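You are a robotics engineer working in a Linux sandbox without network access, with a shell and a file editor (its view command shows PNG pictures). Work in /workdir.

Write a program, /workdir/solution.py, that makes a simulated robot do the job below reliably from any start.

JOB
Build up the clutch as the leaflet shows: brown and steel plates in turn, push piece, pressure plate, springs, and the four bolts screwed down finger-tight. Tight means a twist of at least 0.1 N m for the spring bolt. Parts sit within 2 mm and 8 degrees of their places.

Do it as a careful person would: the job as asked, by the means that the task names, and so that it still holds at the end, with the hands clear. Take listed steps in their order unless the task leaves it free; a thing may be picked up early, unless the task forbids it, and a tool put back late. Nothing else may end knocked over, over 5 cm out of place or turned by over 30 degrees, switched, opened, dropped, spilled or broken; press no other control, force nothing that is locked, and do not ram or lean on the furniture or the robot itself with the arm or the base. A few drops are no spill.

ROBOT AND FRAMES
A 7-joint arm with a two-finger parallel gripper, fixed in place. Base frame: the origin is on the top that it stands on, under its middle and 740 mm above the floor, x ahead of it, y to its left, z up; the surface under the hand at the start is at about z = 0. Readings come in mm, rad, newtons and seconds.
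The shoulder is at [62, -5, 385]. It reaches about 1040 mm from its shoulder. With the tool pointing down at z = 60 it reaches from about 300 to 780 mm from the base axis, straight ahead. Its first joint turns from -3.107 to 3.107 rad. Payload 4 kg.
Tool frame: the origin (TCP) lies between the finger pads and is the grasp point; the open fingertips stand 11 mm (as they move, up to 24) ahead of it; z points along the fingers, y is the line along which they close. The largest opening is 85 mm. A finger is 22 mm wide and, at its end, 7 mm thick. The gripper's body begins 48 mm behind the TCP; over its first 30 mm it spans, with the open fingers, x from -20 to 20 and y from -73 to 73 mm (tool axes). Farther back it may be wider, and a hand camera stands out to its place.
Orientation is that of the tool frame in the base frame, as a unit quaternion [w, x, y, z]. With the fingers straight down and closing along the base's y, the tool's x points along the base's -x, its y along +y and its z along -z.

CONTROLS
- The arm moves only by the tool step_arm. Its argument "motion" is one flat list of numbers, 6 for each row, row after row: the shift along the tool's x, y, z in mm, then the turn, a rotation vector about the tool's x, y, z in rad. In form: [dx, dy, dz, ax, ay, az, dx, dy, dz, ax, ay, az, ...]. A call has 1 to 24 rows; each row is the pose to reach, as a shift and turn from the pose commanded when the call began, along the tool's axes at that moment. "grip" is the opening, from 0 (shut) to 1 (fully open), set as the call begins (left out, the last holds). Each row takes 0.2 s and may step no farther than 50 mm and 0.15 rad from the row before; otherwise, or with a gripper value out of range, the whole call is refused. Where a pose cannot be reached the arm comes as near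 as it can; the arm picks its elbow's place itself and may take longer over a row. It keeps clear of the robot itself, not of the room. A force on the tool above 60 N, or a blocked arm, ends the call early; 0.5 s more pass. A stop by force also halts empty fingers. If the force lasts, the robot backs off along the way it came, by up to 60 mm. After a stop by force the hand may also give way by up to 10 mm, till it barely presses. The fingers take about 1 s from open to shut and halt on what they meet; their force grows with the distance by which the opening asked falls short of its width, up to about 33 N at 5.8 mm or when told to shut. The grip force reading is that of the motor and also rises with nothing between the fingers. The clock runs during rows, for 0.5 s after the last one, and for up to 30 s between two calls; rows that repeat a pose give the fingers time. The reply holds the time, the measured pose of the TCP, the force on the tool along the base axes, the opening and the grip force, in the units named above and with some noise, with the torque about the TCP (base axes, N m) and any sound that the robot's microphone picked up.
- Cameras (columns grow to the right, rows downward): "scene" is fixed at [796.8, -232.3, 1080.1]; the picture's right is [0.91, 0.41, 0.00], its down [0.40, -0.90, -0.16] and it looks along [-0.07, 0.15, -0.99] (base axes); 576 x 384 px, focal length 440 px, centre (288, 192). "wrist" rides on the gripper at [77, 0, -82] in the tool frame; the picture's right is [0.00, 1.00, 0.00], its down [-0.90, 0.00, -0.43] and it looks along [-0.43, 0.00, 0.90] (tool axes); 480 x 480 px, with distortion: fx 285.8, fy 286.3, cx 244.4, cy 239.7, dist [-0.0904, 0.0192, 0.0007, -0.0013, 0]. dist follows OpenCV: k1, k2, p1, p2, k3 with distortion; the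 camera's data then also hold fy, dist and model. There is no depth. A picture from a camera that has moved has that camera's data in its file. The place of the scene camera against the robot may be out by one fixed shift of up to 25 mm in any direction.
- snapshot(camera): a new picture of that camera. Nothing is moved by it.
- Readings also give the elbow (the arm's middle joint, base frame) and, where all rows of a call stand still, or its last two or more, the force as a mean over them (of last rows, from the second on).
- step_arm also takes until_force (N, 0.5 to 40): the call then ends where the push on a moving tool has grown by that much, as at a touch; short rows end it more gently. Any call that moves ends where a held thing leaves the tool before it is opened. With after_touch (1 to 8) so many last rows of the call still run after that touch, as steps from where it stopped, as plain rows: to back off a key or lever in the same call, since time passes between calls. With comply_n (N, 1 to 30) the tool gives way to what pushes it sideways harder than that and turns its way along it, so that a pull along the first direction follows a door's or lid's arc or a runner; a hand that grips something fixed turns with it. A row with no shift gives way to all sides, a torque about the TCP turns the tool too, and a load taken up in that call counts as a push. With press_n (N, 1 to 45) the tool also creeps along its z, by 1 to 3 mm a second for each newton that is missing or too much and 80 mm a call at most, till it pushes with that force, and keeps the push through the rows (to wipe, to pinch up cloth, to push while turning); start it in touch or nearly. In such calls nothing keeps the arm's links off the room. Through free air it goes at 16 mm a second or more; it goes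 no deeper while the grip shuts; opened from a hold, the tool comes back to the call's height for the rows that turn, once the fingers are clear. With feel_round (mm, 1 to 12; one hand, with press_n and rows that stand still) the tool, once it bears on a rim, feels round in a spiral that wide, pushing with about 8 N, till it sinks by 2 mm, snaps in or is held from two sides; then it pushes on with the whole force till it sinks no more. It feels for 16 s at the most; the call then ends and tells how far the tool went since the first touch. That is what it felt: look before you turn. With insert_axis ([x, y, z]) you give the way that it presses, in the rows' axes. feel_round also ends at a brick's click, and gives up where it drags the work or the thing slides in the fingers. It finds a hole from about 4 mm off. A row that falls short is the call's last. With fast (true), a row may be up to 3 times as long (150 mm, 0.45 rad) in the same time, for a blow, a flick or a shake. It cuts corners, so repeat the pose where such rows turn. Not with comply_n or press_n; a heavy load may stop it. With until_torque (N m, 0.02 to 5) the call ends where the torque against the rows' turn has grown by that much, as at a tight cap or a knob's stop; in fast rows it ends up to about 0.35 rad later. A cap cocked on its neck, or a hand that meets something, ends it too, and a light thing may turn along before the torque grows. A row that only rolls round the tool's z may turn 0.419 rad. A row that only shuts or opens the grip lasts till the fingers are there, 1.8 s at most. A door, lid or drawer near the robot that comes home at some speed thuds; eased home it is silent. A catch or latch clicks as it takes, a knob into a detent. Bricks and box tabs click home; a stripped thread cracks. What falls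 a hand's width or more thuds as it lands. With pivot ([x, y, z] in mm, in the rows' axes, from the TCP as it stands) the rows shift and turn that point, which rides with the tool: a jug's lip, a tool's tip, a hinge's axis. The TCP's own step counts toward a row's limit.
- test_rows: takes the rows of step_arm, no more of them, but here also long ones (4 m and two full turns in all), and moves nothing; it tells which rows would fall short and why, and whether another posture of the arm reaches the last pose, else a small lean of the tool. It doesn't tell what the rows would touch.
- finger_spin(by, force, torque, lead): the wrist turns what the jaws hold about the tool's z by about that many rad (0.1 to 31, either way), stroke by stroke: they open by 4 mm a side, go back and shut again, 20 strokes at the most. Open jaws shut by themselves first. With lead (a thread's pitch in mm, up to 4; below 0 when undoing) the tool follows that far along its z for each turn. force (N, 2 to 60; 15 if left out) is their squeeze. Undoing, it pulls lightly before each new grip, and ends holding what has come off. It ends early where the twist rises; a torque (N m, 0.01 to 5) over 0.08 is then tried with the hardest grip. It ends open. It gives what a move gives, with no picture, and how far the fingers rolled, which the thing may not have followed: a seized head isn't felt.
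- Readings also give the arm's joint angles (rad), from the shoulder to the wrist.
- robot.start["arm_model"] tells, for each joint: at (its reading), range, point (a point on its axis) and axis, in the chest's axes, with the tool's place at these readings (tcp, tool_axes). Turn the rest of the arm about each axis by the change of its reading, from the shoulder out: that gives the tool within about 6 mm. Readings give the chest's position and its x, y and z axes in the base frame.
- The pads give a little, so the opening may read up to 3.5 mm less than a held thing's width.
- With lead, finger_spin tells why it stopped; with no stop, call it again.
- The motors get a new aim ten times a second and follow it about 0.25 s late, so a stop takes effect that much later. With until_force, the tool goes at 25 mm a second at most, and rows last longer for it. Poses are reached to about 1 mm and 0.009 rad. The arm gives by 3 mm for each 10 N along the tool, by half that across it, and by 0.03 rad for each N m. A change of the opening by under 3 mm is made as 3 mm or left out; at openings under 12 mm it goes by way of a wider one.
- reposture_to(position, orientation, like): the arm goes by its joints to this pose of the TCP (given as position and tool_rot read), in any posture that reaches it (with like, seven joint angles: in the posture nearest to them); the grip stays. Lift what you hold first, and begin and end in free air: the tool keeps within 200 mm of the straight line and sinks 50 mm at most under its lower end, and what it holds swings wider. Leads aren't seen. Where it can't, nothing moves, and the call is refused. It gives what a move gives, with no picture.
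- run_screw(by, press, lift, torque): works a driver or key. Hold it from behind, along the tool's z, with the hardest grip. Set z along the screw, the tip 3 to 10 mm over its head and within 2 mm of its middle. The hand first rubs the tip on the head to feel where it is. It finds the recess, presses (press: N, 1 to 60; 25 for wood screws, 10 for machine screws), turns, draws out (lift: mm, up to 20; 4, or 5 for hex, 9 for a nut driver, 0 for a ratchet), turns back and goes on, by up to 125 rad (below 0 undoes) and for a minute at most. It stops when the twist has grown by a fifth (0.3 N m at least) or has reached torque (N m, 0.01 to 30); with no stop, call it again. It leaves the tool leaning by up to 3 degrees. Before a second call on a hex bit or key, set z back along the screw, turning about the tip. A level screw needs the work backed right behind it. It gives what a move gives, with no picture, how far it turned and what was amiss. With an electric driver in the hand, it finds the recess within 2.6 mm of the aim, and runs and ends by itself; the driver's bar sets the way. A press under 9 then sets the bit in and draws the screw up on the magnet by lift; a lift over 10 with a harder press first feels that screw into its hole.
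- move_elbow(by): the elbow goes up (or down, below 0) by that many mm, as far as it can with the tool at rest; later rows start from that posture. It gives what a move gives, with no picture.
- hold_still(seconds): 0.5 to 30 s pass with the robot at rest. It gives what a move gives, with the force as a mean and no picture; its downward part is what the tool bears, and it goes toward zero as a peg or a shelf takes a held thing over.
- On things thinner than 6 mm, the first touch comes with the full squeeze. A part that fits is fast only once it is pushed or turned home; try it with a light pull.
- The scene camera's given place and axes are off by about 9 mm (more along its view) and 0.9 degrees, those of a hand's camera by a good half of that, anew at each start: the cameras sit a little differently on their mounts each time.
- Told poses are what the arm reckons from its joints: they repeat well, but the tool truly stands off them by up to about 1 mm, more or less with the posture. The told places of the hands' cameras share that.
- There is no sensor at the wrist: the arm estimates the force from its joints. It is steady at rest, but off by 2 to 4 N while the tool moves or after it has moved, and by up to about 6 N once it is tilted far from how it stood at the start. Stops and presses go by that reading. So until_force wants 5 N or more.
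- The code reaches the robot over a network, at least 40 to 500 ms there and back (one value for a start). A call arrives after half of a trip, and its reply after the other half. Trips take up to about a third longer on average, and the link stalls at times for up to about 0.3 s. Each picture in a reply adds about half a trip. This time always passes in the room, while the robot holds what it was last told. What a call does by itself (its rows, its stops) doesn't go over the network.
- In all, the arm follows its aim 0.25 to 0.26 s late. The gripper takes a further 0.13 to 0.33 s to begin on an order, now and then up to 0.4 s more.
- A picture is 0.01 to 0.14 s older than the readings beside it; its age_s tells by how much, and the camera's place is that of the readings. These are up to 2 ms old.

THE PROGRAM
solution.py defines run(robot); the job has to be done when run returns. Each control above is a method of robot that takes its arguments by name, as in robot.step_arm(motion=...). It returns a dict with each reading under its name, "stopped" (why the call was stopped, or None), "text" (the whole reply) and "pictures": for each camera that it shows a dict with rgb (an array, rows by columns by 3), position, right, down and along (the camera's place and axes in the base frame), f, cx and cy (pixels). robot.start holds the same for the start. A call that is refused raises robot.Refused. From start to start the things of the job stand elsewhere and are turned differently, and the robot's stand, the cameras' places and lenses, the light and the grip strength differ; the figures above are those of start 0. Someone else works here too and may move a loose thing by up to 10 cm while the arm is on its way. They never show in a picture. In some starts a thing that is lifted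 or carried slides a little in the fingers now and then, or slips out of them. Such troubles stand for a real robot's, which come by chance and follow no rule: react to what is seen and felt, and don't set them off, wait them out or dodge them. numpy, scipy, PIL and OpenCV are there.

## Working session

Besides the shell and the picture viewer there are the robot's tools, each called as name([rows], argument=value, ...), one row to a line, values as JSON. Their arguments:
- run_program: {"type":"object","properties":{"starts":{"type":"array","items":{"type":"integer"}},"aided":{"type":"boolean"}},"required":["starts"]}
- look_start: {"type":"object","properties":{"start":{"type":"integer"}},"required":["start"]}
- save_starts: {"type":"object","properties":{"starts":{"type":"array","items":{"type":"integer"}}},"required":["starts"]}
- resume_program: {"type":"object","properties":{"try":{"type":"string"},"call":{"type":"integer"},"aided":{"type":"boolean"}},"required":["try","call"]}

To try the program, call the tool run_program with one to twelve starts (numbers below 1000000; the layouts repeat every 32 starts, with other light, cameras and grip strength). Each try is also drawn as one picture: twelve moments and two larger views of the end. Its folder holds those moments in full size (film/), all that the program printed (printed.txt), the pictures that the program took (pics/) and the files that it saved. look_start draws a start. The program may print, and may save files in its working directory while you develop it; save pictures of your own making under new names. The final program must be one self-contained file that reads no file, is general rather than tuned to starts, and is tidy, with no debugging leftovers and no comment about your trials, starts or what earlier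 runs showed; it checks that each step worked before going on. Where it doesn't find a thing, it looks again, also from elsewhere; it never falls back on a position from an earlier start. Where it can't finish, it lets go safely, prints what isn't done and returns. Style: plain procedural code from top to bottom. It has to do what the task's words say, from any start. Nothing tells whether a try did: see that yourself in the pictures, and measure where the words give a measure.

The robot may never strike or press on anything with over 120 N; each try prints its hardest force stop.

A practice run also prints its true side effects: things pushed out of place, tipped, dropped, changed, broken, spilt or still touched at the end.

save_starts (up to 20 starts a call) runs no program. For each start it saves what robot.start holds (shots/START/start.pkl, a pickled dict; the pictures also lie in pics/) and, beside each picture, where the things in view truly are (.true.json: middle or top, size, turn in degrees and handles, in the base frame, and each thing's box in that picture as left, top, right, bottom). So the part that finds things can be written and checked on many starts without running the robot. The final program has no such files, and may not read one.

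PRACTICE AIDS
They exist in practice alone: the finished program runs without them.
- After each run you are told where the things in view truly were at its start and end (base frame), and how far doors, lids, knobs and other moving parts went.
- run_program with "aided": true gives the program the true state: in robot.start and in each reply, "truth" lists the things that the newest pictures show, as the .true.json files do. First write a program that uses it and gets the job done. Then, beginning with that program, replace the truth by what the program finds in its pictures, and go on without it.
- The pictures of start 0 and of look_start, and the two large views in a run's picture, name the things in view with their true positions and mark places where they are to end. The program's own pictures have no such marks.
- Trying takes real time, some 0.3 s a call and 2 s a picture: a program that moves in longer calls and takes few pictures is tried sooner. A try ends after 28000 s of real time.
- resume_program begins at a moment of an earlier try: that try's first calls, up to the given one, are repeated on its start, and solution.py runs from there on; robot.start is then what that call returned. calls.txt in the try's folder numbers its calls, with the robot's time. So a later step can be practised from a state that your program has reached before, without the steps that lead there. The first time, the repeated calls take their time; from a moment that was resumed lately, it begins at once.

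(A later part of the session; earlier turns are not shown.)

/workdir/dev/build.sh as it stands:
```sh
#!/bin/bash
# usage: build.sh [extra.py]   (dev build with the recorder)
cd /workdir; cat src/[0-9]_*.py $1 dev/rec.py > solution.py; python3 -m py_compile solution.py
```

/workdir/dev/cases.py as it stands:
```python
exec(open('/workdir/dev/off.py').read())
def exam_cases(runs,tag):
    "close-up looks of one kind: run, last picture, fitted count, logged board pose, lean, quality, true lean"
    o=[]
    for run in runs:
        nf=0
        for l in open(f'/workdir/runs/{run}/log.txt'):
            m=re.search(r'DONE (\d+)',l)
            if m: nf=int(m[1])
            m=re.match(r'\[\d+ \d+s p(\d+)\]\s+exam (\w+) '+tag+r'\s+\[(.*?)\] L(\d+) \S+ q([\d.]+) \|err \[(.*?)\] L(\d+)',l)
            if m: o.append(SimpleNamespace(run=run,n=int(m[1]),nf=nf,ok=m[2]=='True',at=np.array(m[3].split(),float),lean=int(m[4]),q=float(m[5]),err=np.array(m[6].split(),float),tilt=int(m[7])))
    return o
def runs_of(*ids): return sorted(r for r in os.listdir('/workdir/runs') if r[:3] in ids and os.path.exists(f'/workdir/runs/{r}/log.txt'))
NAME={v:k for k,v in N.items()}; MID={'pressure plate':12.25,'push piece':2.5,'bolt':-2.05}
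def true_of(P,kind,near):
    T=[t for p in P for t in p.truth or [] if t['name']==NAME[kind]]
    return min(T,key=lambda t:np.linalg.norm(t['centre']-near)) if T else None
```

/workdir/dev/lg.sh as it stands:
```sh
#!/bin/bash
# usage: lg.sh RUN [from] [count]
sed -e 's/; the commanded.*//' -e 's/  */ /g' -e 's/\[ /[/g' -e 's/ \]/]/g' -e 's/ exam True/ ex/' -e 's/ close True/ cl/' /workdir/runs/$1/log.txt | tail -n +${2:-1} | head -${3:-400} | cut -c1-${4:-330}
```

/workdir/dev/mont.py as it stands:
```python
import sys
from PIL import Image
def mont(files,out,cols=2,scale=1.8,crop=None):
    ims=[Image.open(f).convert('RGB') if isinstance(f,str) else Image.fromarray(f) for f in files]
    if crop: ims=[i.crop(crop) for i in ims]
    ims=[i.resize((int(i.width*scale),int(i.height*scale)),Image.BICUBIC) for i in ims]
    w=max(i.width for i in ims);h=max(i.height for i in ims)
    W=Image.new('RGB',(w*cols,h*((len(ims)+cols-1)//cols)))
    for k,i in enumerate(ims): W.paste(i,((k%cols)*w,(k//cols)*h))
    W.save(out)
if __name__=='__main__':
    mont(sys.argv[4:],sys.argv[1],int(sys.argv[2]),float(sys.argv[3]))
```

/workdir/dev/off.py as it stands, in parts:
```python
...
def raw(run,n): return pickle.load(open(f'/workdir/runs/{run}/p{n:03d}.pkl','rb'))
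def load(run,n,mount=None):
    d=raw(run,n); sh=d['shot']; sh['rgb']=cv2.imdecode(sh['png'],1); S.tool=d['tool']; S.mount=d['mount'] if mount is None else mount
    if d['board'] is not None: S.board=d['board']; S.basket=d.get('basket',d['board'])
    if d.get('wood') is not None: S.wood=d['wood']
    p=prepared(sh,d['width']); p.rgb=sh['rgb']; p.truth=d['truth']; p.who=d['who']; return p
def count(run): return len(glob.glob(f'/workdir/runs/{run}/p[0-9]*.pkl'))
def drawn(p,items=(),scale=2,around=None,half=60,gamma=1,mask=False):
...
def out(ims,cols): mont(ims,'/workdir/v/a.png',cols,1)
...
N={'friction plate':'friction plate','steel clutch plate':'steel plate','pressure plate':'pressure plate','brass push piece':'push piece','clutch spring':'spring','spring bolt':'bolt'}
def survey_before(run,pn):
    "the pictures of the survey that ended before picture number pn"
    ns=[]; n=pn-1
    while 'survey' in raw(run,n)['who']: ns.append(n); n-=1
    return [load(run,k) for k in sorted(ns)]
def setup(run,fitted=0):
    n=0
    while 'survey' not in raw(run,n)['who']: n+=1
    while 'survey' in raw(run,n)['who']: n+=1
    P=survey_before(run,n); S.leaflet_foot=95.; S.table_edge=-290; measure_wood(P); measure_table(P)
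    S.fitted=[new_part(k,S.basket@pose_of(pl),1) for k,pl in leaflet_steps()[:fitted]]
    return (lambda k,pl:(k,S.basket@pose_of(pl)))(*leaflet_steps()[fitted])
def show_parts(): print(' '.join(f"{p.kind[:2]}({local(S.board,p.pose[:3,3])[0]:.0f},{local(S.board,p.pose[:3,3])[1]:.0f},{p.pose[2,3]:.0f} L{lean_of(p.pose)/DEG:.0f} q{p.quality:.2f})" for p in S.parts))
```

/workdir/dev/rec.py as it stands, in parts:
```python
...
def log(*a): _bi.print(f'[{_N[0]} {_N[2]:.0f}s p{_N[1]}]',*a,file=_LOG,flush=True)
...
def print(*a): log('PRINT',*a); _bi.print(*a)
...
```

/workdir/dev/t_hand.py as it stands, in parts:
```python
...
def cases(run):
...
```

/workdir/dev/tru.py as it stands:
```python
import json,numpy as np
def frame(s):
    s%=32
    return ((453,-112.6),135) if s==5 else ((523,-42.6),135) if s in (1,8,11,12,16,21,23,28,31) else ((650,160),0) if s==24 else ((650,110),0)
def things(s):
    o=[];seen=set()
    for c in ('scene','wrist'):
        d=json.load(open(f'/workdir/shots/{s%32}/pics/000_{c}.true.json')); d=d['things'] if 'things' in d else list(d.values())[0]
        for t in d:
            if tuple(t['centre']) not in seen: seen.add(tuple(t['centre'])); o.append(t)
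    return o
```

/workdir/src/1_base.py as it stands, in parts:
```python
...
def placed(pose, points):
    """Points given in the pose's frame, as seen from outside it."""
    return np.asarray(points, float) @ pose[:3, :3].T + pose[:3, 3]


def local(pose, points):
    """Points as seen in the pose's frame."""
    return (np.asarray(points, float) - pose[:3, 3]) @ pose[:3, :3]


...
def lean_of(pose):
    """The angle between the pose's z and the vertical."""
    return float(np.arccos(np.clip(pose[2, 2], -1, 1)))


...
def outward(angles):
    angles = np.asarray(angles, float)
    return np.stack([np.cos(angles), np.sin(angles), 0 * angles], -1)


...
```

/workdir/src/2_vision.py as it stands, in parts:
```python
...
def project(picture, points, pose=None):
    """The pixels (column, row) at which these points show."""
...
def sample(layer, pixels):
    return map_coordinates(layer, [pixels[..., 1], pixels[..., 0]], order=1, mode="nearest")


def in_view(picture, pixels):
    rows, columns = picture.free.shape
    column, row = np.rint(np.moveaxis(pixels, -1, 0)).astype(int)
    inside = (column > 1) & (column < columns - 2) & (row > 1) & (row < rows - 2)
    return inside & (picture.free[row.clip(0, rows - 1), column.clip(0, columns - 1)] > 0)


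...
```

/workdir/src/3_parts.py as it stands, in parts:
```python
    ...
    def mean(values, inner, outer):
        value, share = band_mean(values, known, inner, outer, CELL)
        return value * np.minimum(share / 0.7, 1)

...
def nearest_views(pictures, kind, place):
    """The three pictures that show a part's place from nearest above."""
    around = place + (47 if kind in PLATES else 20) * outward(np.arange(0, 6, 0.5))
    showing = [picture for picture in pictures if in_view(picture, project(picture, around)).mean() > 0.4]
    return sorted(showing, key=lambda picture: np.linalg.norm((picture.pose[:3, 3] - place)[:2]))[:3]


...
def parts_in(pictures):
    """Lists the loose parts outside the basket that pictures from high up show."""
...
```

```bash
cd /workdir; n=$(grep -n "DONE 14" runs/025_start55/log.txt | cut -d: -f1); dev/lg.sh 025_start55 $n 60 160; echo; n=$(grep -n "DONE 16" runs/025_start61/log.txt | cut -d: -f1); dev/lg.sh 025_start61 $n 20 160; echo;  n=$(grep -n "DONE 8" runs/025_start62/log.txt | cut -d: -f1); dev/lg.sh 025_start62 $n 24 200; grep finger_spin runs/025_start51/rec.txt | sed 's/{.*}//; s/ F \[.*q \[[^]]*\]//' | cut -c1-330
```

```text
[581 1162s p143] DONE 14 bolt
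[590 1174s p146] ex bolt [-41.8 -240.1 15.1] L0 y-20 q0.65
[592 1178s p147] plan direct 0.2+0.2 w13/21 tilt 0->0 to [-18. -18. 106.3] L0
[600 1193s p148] cl w 14.0 bolt [-42.3 -240.4 15.1] L0 y-20 q0.78
[602 1197s p148] STOP step_arm move<move<carry<g stopped in row 8: the held thing left the tool
[602 1197s p148] CARRY FAILED bolt [-29.5 -121.9 54.7] L1 y-19 q0.78
[622 1225s p157] SURVEY bo(-34,-160,27) bo(60,-241,16) bo(-113,-242,16 L7)
[629 1242s p160] ex bolt [-33.8 -160.4 27.1] L0 y-29 q0.66
[632 1248s p161] plan direct 0.1+0.0 w13/21 tilt 0->0 to [-18. -18. 106.3] L0
[643 1264s p162] cl w 15.2 bolt [-34.2 -160.3 27.1] L0 y-29 q0.83
[651 1278s p162] lower True 0.7
[655 1455s p162] SCREWED True False [-17.54 -18.3 100.38]
[667 1486s p162] SCREWED True True [-18. -18. 100.08]
[667 1486s p162] DONE 15 bolt
[676 1498s p165] ex bolt [60. -241.1 15.8] L0 y26 q0.65
[678 1503s p166] plan direct 0.2+0.2 w13/21 tilt 0->0 to [-18. 18. 106.3] L0
[688 1519s p167] cl w 12.7 bolt [60.5 -241.3 15.8] L0 y26 q0.79
[693 1531s p167] lower False 4.4
[699 1549s p167] STOP step_arm feel_in<g<lower<g stopped in row 2: it sank and bears again, or is held from two sides
[699 1549s p167] FEEL_IN [521.9 -68.1 136.4]
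[699 1549s p167] lower False 4.3
[704 1571s p167] STOP step_arm feel_in<g<lower<g stopped in row 2: it sank and bears again, or is held from two sides
[704 1571s p167] FEEL_IN [522.2 -68.4 135.8]
[704 1571s p167] lower False 3.7
[709 1594s p167] lower False 3.8
[717 1605s p167] lower False 3.6
[721 1612s p167] lower False 3.8
[724 1629s p167] short 183.4
[726 1632s p167] CARRY FAILED bolt [62.1 -105.9 59.8] L0 y6 q0.79
[747 1661s p176] SURVEY bo(62,-104,27) bo(-113,-242,15)
[753 1680s p179] ex bolt [-112.9 -241.6 15.4] L0 y-29 q0.65
[755 1684s p180] plan direct 0.8+0.0 w13/21 tilt 0->0 to [-18. 18. 106.3] L0
[766 1703s p181] cl w 14.0 bolt [-113.4 -241.5 15.3] L0 y-29 q0.81
[771 1716s p181] lower True 0.8
[775 1892s p181] SCREWED True True [-18.07 17.86 99.94]
[775 1892s p181] DONE 16 bolt
[784 1905s p184] ex bolt [61.8 -104.2 26.8] L3 y8 q0.70
[786 1911s p185] plan direct 0.1+0.1 w13/21 tilt 3->0 to [18. -18. 106.3] L0
[798 1929s p186] cl w 13.3 bolt [62. -104.4 26.8] L3 y8 q0.87
[806 1942s p186] lower True 0.5
[810 2117s p186] SCREWED True True [18.13 -18.68 100.09]
[810 2117s p186] DONE 17 bolt
[810 2117s p186] PRINT The clutch is built up and its four bolts are finger-tight.
[811 2119s p186] cpu 154 MB 367

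[597 1499s p126] DONE 16 bolt
[607 1512s p129] ex bolt [127.1 -246.6 14.4] L4 y-4 q0.68
[610 1519s p130] plan direct 1.3+0.1 w13/21 tilt 8->10 to [18. -18. 106.3] L0
[621 1536s p131] cl w 13.2 bolt [126.8 -246.7 14.4] L4 y-4 q0.80
[627 1548s p131] lower False 4.6
[634 1558s p131] lower True -0.4
[647 1754s p131] SCREWED True True [18. -18. 98.6]
[647 1754s p131] DONE 17 bolt
[647 1754s p131] PRINT The clutch is built up and its four bolts are finger-tight.
[648 1755s p131] cpu 65 MB 379

[309 650s p79] DONE 8 push piece
[313 657s p81] ex pressu [180.1 8.1 22.4] L0 y-0 q0.90
[313 657s p81] plan direct 2.4+1.5 w25.5/33.5 tilt 10->10 to [0. 0. 86.6] L0
[323 676s p82] cl w 26.0 pressu [180.1 8. 22.5] L0 y0 q0.91
[325 678s p83] held pressu [180.1 8.1 45.1] L1 y0 q0.78 moved [-0.7 0.1 0.1] [-0.3 0.9 -0.1]
[327 682s p84] held pressu [-0.1 0.3 108.8] L0 y-1 q0.73 moved [0.3 -0.2 -0.] [0.3 -0.5 -1.4]
[333 694s p84] lower False 7.7
[335 695s p85] held pressu [-0.3 0.3 109.] L0 y-1 q0.72 moved [-0. -0.2 -0.] [0.3 -0.1 -0.6]
[342 712s p85] STOP step_arm feel_in<g<lower<g stopped in row 2: it sank and bears again, or is held from two sides
[342 712s p85] FEEL_IN [638.8 107.9 122.]
[350 725s p87] ex pressu [0.2 0.3 66.6] L0 y-1 q0.77
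[350 725s p87] DONE 9 pressure plate
[356 735s p90] ex spring [25.1 -152. 24.6] L0 y-0 q0.81
[356 735s p90] plan direct 0.1+0.1 w19.5/27.5 tilt 0->0 to [18. 18. 89.1] L0
[366 756s p91] close False w 28.0 spring [25.1 -152. 24.6] L0 y-0 q0.92
[374 768s p94] exam False spring [25.1 -152. 24.6] L0 y-0 q0.00
[394 804s p104] SURVEY sp(36,-95,26) sp(67,-104,25) sp(75,-152,25) sp(-75,-152,26) bo(-45,-248,15) bo(76,-240,15) bo(91,106,15) bo(-110,-226,23 L115)
[401 827s p107] ex spring [75.3 -151.9 25.3] L0 y-0 q0.76
[401 827s p107] plan direct 0.1+0.1 w19.5/27.5 tilt 0->0 to [18. 18. 89.1] L0
[409 844s p108] cl w 18.5 spring [75.6 -152. 25.3] L0 y-0 q0.84
[424 871s p111] ex spring [17.7 18.1 87.6] L0 y-0 q0.74
[424 871s p111] DONE 10 spring
[430 880s p114] ex spring [-74.7 -151.9 25.3] L0 y-0 q0.76
[430 880s p114] plan direct 0.1+0.1 w19.5/27.5 tilt 0->0 to [-18. -18. 89.1] L0
507 786.5 finger_spin screw_down<g<advance<put_on  [668.1 127.1 131.5] w 20.1 ['fingers rolled: 14.137', 'strokes: 6']
508 858.5 finger_spin screw_down<g<advance<put_on  [668.  126.8 129.8] w 20.1 ['fingers rolled: 15.882', 'strokes: 6']
509 898.3 finger_spin screw_down<g<advance<put_on  [668.5 127.4 129. ] w 20.5 ['fingers rolled: 5.585', 'strokes: 4', 'stopped: it turns too hard, or the strokes slip, at about 0.11 N m']
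518 931.7 finger_spin screw_down<g<advance<put_on  [667.4 127.7 129.5] w 22.1 ['fingers rolled: 1.257', 'strokes: 3', 'stopped: the twist at the wrist rose to the torque asked for']
550 1034.4 finger_spin screw_down<g<advance<put_on  [631.8  91.4 131. ] w 20.1 ['fingers rolled: 15.708', 'strokes: 6']
551 1105.4 finger_spin screw_down<g<advance<put_on  [632.4  90.9 129.9] w 20.1 ['fingers rolled: 15.708', 'strokes: 6']
552 1145.8 finger_spin screw_down<g<advance<put_on  [632.   90.7 129.4] w 20.5 ['fingers rolled: 5.061', 'strokes: 4', 'stopped: it turns too hard, or the strokes slip, at about 0.13 N m']
564 1190.0 finger_spin screw_down<g<advance<put_on  [631.9  90.6 129.7] w 21.1 ['fingers rolled: 1.78', 'strokes: 4', 'stopped: the twist at the wrist rose to the torque asked for']
601 1300.2 finger_spin screw_down<g<advance<put_on  [632.3 126.7 131.9] w 20.1 ['fingers rolled: 15.708', 'strokes: 6']
602 1370.9 finger_spin screw_down<g<advance<put_on  [632.1 127.  129.8] w 20.1 ['fingers rolled: 15.708', 'strokes: 6']
603 1410.2 finger_spin screw_down<g<advance<put_on  [631.8 126.9 129. ] w 20.5 ['fingers rolled: 5.585', 'strokes: 4', 'stopped: it turns too hard, or the strokes slip, at about 0.12 N m']
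615 1442.8 finger_spin screw_down<g<advance<put_on  [632.4 127.  128.3] w 23.1 ['fingers rolled: 0.541', 'strokes: 2', 'stopped: the twist at the wrist rose to the torque asked for']
645 1546.8 finger_spin screw_down<g<advance<put_on  [667.9  90.9 132.8] w 23.1 ['fingers rolled: 15.359', 'strokes: 6']
646 1617.8 finger_spin screw_down<g<advance<put_on  [668.4  90.9 130.3] w 20.1 ['fingers rolled: 15.708', 'strokes: 6']
647 1668.6 finger_spin screw_down<g<advance<put_on  [667.9  90.7 128.9] w 20.1 ['fingers rolled: 7.418', 'strokes: 5', 'stopped: the twist at the wrist rose to the torque asked for']
```

```bash
cd /workdir; export OMP_NUM_THREADS=1; python3 - <<'E'
exec(open('/workdir/dev/off.py').read())
run='025_start62'; P=survey_before(run,21); setup(run); P=survey_before(run,21)
import types
_pi=pose_in
def pose_in(views,kind,guess,*a):
    r=_pi(views,kind,guess,*a)
    if kind=='bolt': print(local(S.board,guess[:3,3]),'->',local(S.board,r[0][:3,3]),round(lean_of(r[0])/DEG),round(r[1],2),len(views))
    return r
parts_in(P); show_parts()
ims=[]
for c in ((-89,-221,30),(182,-107,33)):
    c=placed(S.board,c)
    for p in nearest_views(survey_before(run,21),'bolt',c): ims.append(drawn(p,(),4,c,40))
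out(ims,3)
E
```

```text
[ 92. 106.  14.] -> [ 91.35 106.35  14.36] 0 0.85 3
[ -44. -248.   14.] -> [ -44.68 -247.91   15.25] 0 0.82 3
[  76. -240.   14.] -> [  76.14 -239.56   15.81] 0 0.82 3
[ -88. -222.   34.] -> [ -89.44 -221.19   28.5 ] 0 0.68 3
[ -28. -238.   34.] -> [ -38.29 -245.18   27.65] 8 0.45 3
[ 182. -114.   34.] -> [ 181.77 -106.98   33.47] 71 0.87 1
pr(180,8,22 L0 q0.81) fr(-180,8,24 L0 q0.89) fr(-330,8,24 L0 q0.89) fr(-180,-148,24 L0 q0.88) fr(-330,-148,24 L0 q0.87) st(330,9,23 L0 q0.94) st(330,-147,23 L0 q0.93) st(180,-148,23 L0 q0.92) sp(25,-152,26 L0 q0.78) sp(75,-152,26 L0 q0.78) sp(-75,-152,25 L0 q0.78) sp(67,-104,25 L0 q0.78) pu(30,-112,28 L0 q0.72) bo(182,-107,33 L71 q0.87) bo(91,106,14 L0 q0.85) bo(-45,-248,15 L0 q0.82) bo(76,-240,15 L0 q0.82)
```

View /workdir/v/a.png

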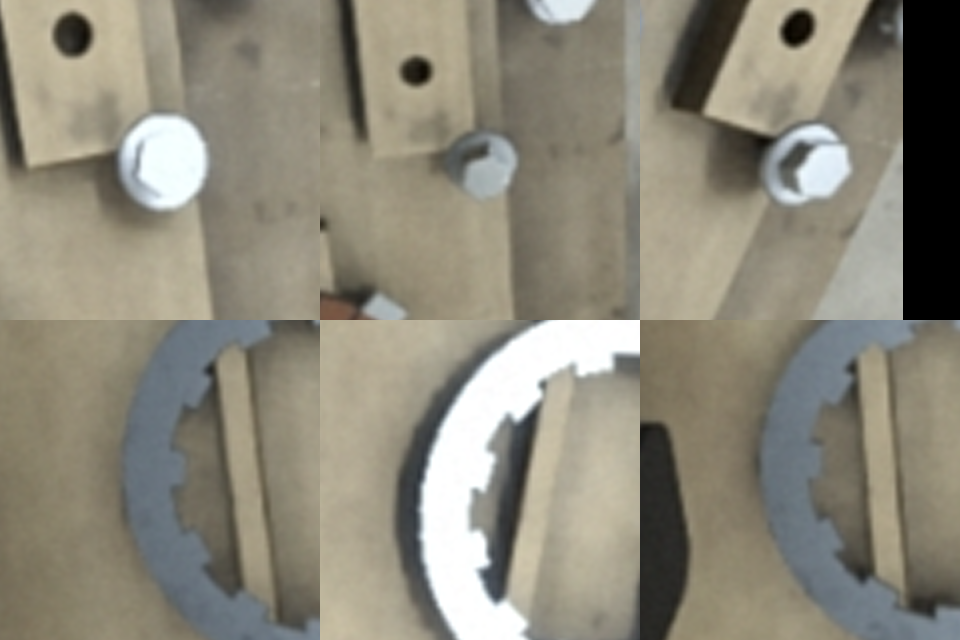

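```bash
cd /workdir; cat > solution.py <<'E'
import numpy as np
def run(robot):
    t=0; last=None; o=[]; awake=0
    while t<900:
        t0=robot.hold_still(seconds=.5)['time_s']
        r=robot.step_arm(motion=[x for k in range(24) for x in (0,0,-15*(1-np.cos((k+1)*np.pi/12)),0,0,0)]); t=r['time_s']; awake+=5.3
        heard='heard' in r['text']
        if t>200 and round(awake/5.3)%4 and not heard: continue
        T=robot.snapshot(camera='scene')['truth']
        n=[(tuple(int(round(x)) for x in a['centre']),a['tilt']) for a in T if a['name']=='spring bolt' and 3<a['tilt']]
        if n!=last or heard: o.append(f"{t:.0f}/{awake:.0f}s {n}"+' THUD'*heard)
        last=n
        if heard or (n and n[0][1]>50): break
    print('; '.join(o))
E
```

```text
(no output)
```

run_program(starts=[2076,2078], aided=true)

```text
start 2076: the program ran to its end; ended at 904 s after 335 calls; force stops 0; side effects: none; picture: runs/027_start2076/film.png
truly, at the start (base frame, mm): friction plate middle [755.0, -65.0, 24.0], turned 135.0 degrees; steel clutch plate middle [501.0, 190.0, 23.0], turned 142.0 degrees; friction plate middle [861.0, -171.0, 24.0], turned 149.0 degrees; steel clutch plate middle [394.0, 296.0, 23.0], turned 156.0 degrees; friction plate middle [645.0, -175.0, 24.0], turned 163.0 degrees; steel clutch plate middle [284.0, 185.0, 23.0], turned 170.0 degrees; friction plate middle [751.0, -281.0, 24.0], turned 177.0 degrees; brass push piece middle [601.0, 36.0, 31.0], turned 135.0 degrees; pressure plate middle [390.0, 79.0, 34.0], turned 135.0 degrees; clutch spring middle [684.0, 12.0, 25.0], turned 135.0 degrees; clutch spring middle [552.0, 84.0, 25.0], turned -151.0 degrees; clutch spring middle [613.0, 83.0, 25.0], turned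 -125.0 degrees; clutch spring middle [670.0, 50.0, 25.0], turned -139.0 degrees; spring bolt middle [711.0, 60.0, 27.0], turned 135.0 degrees; spring bolt middle [617.0, 179.0, 25.0], turned 25.0 degrees; spring bolt middle [666.0, 147.0, 13.0], turned -27.0 degrees
truly, at the end (base frame, mm): friction plate middle [755.0, -65.0, 24.0], turned 135.0 degrees; steel clutch plate middle [501.0, 190.0, 23.0], turned 142.0 degrees; friction plate middle [861.0, -171.0, 24.0], turned 149.0 degrees; steel clutch plate middle [394.0, 296.0, 23.0], turned 156.0 degrees; friction plate middle [645.0, -175.0, 24.0], turned 163.0 degrees; steel clutch plate middle [284.0, 185.0, 23.0], turned 170.0 degrees; friction plate middle [751.0, -281.0, 24.0], turned 177.0 degrees; brass push piece middle [601.0, 36.0, 31.0], turned 135.0 degrees; pressure plate middle [390.0, 79.0, 34.0], turned 135.0 degrees; clutch spring middle [684.0, 12.0, 25.0], turned 135.0 degrees; clutch spring middle [552.0, 84.0, 25.0], turned -151.0 degrees; clutch spring middle [613.0, 83.0, 25.0], turned -125.0 degrees; clutch spring middle [670.0, 50.0, 25.0], turned -139.0 degrees; spring bolt middle [711.0, 60.0, 27.0], turned 135.0 degrees; spring bolt middle [617.0, 179.0, 25.0], turned 25.0 degrees; spring bolt middle [666.0, 147.0, 13.0], turned -27.0 degrees
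6/5s [((617, 179, 25), 12)]

start 2078: the program ran to its end; ended at 905 s after 325 calls; force stops 0; side effects: none; picture: runs/027_start2078/film.png
truly, at the start (base frame, mm): friction plate middle [470.0, -38.0, 24.0], turned 0.0 degrees; steel clutch plate middle [830.0, -38.0, 23.0], turned 7.0 degrees; friction plate middle [320.0, -38.0, 24.0], turned 14.0 degrees; steel clutch plate middle [980.0, -38.0, 23.0], turned 21.0 degrees; friction plate middle [470.0, 118.0, 24.0], turned 28.0 degrees; steel clutch plate middle [980.0, 118.0, 23.0], turned 35.0 degrees; friction plate middle [320.0, 118.0, 24.0], turned 42.0 degrees; brass push piece middle [680.0, -2.0, 30.0], turned 50.0 degrees; pressure plate middle [830.0, 118.0, 34.0], turned 0.0 degrees; clutch spring middle [575.0, -42.0, 25.0], turned 0.0 degrees; clutch spring middle [717.0, 6.0, 25.0], turned 7.0 degrees; clutch spring middle [675.0, -42.0, 25.0], turned 100.0 degrees; clutch spring middle [725.0, -42.0, 25.0], turned 150.0 degrees; spring bolt middle [561.0, -111.0, 26.0], turned 44.0 degrees; spring bolt middle [726.0, -130.0, 13.0], turned 175.0 degrees; spring bolt middle [605.0, -138.0, 13.0], turned -33.0 degrees
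truly, at the end (base frame, mm): friction plate middle [470.0, -38.0, 24.0], turned 0.0 degrees; steel clutch plate middle [830.0, -38.0, 23.0], turned 7.0 degrees; friction plate middle [320.0, -38.0, 24.0], turned 14.0 degrees; steel clutch plate middle [980.0, -38.0, 23.0], turned 21.0 degrees; friction plate middle [470.0, 118.0, 24.0], turned 28.0 degrees; steel clutch plate middle [980.0, 118.0, 23.0], turned 35.0 degrees; friction plate middle [320.0, 118.0, 24.0], turned 42.0 degrees; brass push piece middle [680.0, -2.0, 30.0], turned 50.0 degrees; pressure plate middle [830.0, 118.0, 34.0], turned 0.0 degrees; clutch spring middle [575.0, -42.0, 25.0], turned 0.0 degrees; clutch spring middle [717.0, 6.0, 25.0], turned 7.0 degrees; clutch spring middle [675.0, -42.0, 25.0], turned 100.0 degrees; clutch spring middle [725.0, -42.0, 25.0], turned 150.0 degrees; spring bolt middle [561.0, -111.0, 26.0], turned 44.0 degrees; spring bolt middle [726.0, -130.0, 13.0], turned 175.0 degrees; spring bolt middle [605.0, -138.0, 13.0], turned -33.0 degrees
6/5s [((561, -111, 26), 4)]
```

```bash
cd /workdir; cat > /tmp/x.py <<'E'

_note=note; _L=[None]
def note(reply,settled=True):
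    r=_note(reply,settled)
    if hasattr(S,'robot') and 'board' in vars(S):
        T=S.robot.r.snapshot(camera='scene')['truth']
        n=[(np.round(a['centre'],1).tolist(),a['tilt'],a['yaw']) for a in T if a['name']=='spring bolt' and 3<a['tilt']]
        if n: log('LEAN',n,'hand',round(float(np.linalg.norm(S.tool[:3,3]-n[0][0]))))
        if reply['time_s']>175 or 'heard' in reply['text']: raise KeyError('enough')
    return r
E
dev/build.sh /tmp/x.py
```

```text
(no output)
```

run_program(starts=[3004], aided=true)

```text
start 3004: the program ran to its end; ended at 148 s after 99 calls; force stops 0; side effects: cl bolt on the floor; cl plate is still touched; picture: runs/028_start3004/film.png
truly, at the start (base frame, mm): friction plate middle [755.0, -65.0, 24.0], turned 135.0 degrees; steel clutch plate middle [501.0, 190.0, 23.0], turned 142.0 degrees; friction plate middle [861.0, -171.0, 24.0], turned 149.0 degrees; steel clutch plate middle [394.0, 296.0, 23.0], turned 156.0 degrees; friction plate middle [645.0, -175.0, 24.0], turned 163.0 degrees; steel clutch plate middle [284.0, 185.0, 23.0], turned 170.0 degrees; friction plate middle [751.0, -281.0, 24.0], turned 177.0 degrees; brass push piece middle [601.0, 36.0, 31.0], turned 135.0 degrees; pressure plate middle [390.0, 79.0, 34.0], turned 135.0 degrees; clutch spring middle [684.0, 12.0, 25.0], turned 135.0 degrees; clutch spring middle [552.0, 84.0, 25.0], turned -151.0 degrees; clutch spring middle [613.0, 83.0, 25.0], turned -125.0 degrees; clutch spring middle [670.0, 50.0, 25.0], turned -139.0 degrees; spring bolt middle [711.0, 60.0, 27.0], turned 135.0 degrees; spring bolt middle [617.0, 179.0, 25.0], turned 25.0 degrees; spring bolt middle [666.0, 147.0, 13.0], turned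 -27.0 degrees
truly, at the end (base frame, mm): friction plate middle [754.0, -64.0, 24.0], turned 135.0 degrees; steel clutch plate middle [501.0, 190.0, 23.0], turned 142.0 degrees; friction plate middle [861.0, -171.0, 24.0], turned 149.0 degrees; steel clutch plate middle [394.0, 296.0, 23.0], turned 156.0 degrees; friction plate middle [645.0, -175.0, 24.0], turned 163.0 degrees; steel clutch plate middle [284.0, 185.0, 23.0], turned 170.0 degrees; friction plate middle [751.0, -281.0, 24.0], turned 177.0 degrees; brass push piece middle [601.0, 36.0, 31.0], turned 135.0 degrees; pressure plate middle [390.0, 79.0, 34.0], turned 135.0 degrees; clutch spring middle [684.0, 12.0, 25.0], turned 135.0 degrees; clutch spring middle [552.0, 84.0, 25.0], turned -151.0 degrees; clutch spring middle [613.0, 83.0, 25.0], turned -125.0 degrees; clutch spring middle [670.0, 50.0, 25.0], turned -139.0 degrees; spring bolt middle [711.0, 60.0, 27.0], turned 135.0 degrees; spring bolt middle [666.0, 147.0, 13.0], turned -27.0 degrees; spring bolt middle [713.0, 121.0, 13.0], turned -91.0 degrees
```

```bash
cd /workdir; grep "LEAN\|cal\|SURVEY" runs/028_start3004/log.txt | cut -c1-110
```

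```text
[2 8s p1] LEAN [([617.0, 179.0, 25.0], 12, 25.0)] hand 320
[4 11s p2] LEAN [([617.0, 179.0, 25.0], 12, 25.0)] hand 344
[6 19s p3] LEAN [([617.0, 179.0, 25.0], 12, 25.0)] hand 343
[8 21s p4] LEAN [([617.0, 179.0, 25.0], 12, 25.0)] hand 279
[10 27s p5] LEAN [([617.0, 179.0, 25.0], 12, 25.0)] hand 279
[12 33s p6] LEAN [([617.0, 179.0, 25.0], 12, 25.0)] hand 279
[14 38s p7] LEAN [([617.0, 179.0, 25.0], 12, 25.0)] hand 280
[16 41s p8] LEAN [([617.0, 179.0, 25.0], 12, 25.0)] hand 344
[18 48s p9] LEAN [([617.0, 179.0, 25.0], 12, 25.0)] hand 380
[20 51s p10] LEAN [([617.0, 179.0, 25.0], 12, 25.0)] hand 273
[22 55s p11] LEAN [([617.0, 179.0, 25.0], 12, 25.0)] hand 273
[23 56s p11] LEAN [([617.0, 179.0, 25.0], 12, 25.0)] hand 280
[24 58s p11] LEAN [([617.0, 179.0, 25.0], 12, 25.0)] hand 273
[25 61s p11] LEAN [([617.0, 179.0, 25.0], 13, 25.0)] hand 269
[26 62s p11] LEAN [([617.0, 179.0, 25.0], 14, 25.0)] hand 269
[27 64s p11] LEAN [([617.0, 179.0, 25.0], 15, 25.0)] hand 285
[27 64s p11] cal [522.73 -41.16  -0.36] 135.06
[28 67s p11] LEAN [([617.0, 179.0, 25.0], 15, 25.0)] hand 285
[29 70s p11] LEAN [([617.0, 179.0, 25.0], 15, 25.0)] hand 285
[30 73s p11] LEAN [([617.0, 179.0, 25.0], 15, 25.0)] hand 236
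[32 76s p12] LEAN [([617.0, 179.0, 25.0], 15, 25.0)] hand 317
[34 79s p13] LEAN [([617.0, 179.0, 25.0], 15, 25.0)] hand 301
[36 81s p14] LEAN [([617.0, 179.0, 25.0], 15, 25.0)] hand 391
[38 83s p15] LEAN [([617.0, 179.0, 25.0], 15, 25.0)] hand 474
[42 89s p17] LEAN [([617.0, 179.0, 25.0], 15, 25.0)] hand 324
[44 92s p18] LEAN [([617.0, 179.0, 25.0], 15, 25.0)] hand 331
[46 95s p19] LEAN [([617.0, 179.0, 25.0], 15, 25.0)] hand 397
[47 95s p20] SURVEY pr(180,8,23) fr(-330,-148,24) fr(-330,8,24) fr(-180,-148,24) fr(-180,8,24) st(330,-147,23)
[48 128s p20] LEAN [([617.0, 179.0, 25.0], 15, 25.0)] hand 249
[50 129s p21] LEAN [([617.0, 179.0, 25.0], 15, 25.0)] hand 325
[52 134s p22] LEAN [([617.0, 179.0, 25.0], 15, 25.0)] hand 239
[53 136s p22] LEAN [([617.0, 179.0, 25.0], 15, 25.0)] hand 239
[55 138s p23] LEAN [([617.0, 179.0, 25.0], 15, 25.0)] hand 232
[56 139s p23] LEAN [([617.0, 179.0, 25.0], 15, 25.0)] hand 232
[57 142s p23] LEAN [([617.0, 179.0, 25.0], 15, 25.0)] hand 230
[58 143s p23] LEAN [([617.0, 179.0, 25.0], 15, 25.0)] hand 230
[59 144s p23] LEAN [([617.0, 179.0, 25.0], 15, 25.0)] hand 230
[60 145s p23] LEAN [([617.0, 179.0, 25.0], 15, 25.0)] hand 230
[61 147s p23] Traceback (most recent call last):
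```

```bash
cd /workdir; grep -h " cal " runs/02[1-5]*/log.txt | sed 's/.*cal \[//; s/\].*//' | awk '{print $3}' | sort -n | tr '\n' ' '; echo; export OMP_NUM_THREADS=1; cat > dev/t_light.py <<'E'
exec(open('/workdir/dev/cases.py').read())
from multiprocessing import Pool
def job(run):
    setup(run); n=0
    while 'survey' not in raw(run,n)['who']: n+=1
    while 'survey' in raw(run,n)['who']: n+=1
    P=survey_before(run,n)
    pts=placed(S.board,[(s*x,y,12) for s,x,y in product((-1,1),range(120,400,10),(-72,76))])
    wl=np.median(np.concatenate([sample(p.light,project(p,pts)[in_view(p,project(p,pts))]) for p in P]))
    o={}
    for k in range(11,count(run),2):
        if raw(run,k)['width']is None: continue
        p=load(run,k)
        for t in p.truth or []:
            kind=N.get(t['name'])
            if kind in('bolt','steel plate','pressure plate') and t['centre'][2]<45:
                c=np.array(t['centre'],float)
                q=c+(47*outward(np.arange(0,6.2,.3)) if kind!='bolt' else 5*outward(np.arange(0,6.2,.5))+2*UP)-(kind=='pressure plate')*4.7*UP
                u=project(p,q); s=in_view(p,u)
                if s.mean()>.9: o.setdefault(kind,[]).append(np.median(sample(p.light,u[s]))-wl)
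    return run,wl,o
with Pool(8) as pool: R=pool.map(job,runs_of('021','022','024'))
for kind in('bolt','steel plate','pressure plate'):
    v=np.concatenate([o.get(kind,[]) for _,_,o in R]); print(kind,len(v),np.percentile(v,[0,.5,2,10,50]))
run='025_start60'; setup(run); P=survey_before(run,20)
pts=placed(S.board,[(s*x,y,12) for s,x,y in product((-1,1),range(120,400,10),(-72,76))])
wl=np.median(np.concatenate([sample(p.light,project(p,pts)[in_view(p,project(p,pts))]) for p in P]))
for n in (135,136,137,138):
    p=load(run,n); print(n,sample(p.light,project(p,placed(S.board,[(475,155,62),(476,154,34)])))-wl)
E
nproc; time python3 dev/t_light.py
```

```text
-0.96 -0.86 -0.66 -0.66 -0.66 -0.66 -0.65 -0.56 -0.56 -0.56 -0.56 -0.55 -0.46 -0.46 -0.46 -0.46 -0.46 -0.46 -0.46 -0.46 -0.46 -0.45 -0.45 -0.45 -0.45 -0.36 -0.36 -0.36 -0.36 -0.36 -0.36 -0.36 -0.35 -0.35 -0.26 -0.26 -0.26 -0.26 -0.26 -0.26 -0.25 -0.16 -0.06 -0.06 0.04 0.04 0.04 0.34 
1
bolt 1710 [-0.8  -0.72 -0.6  -0.43 -0.04]
steel plate 315 [-0.69 -0.64 -0.58 -0.42 -0.18]
pressure plate 237 [-0.36 -0.33 -0.27 -0.14  0.02]
135 [-1.42 -1.5 ]
136 [-1.28 -1.37]
137 [-1.43 -1.59]
138 [-1.77 -1.33]
real	0m24.649s
user	0m42.528s
sys	0m3.616s
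```

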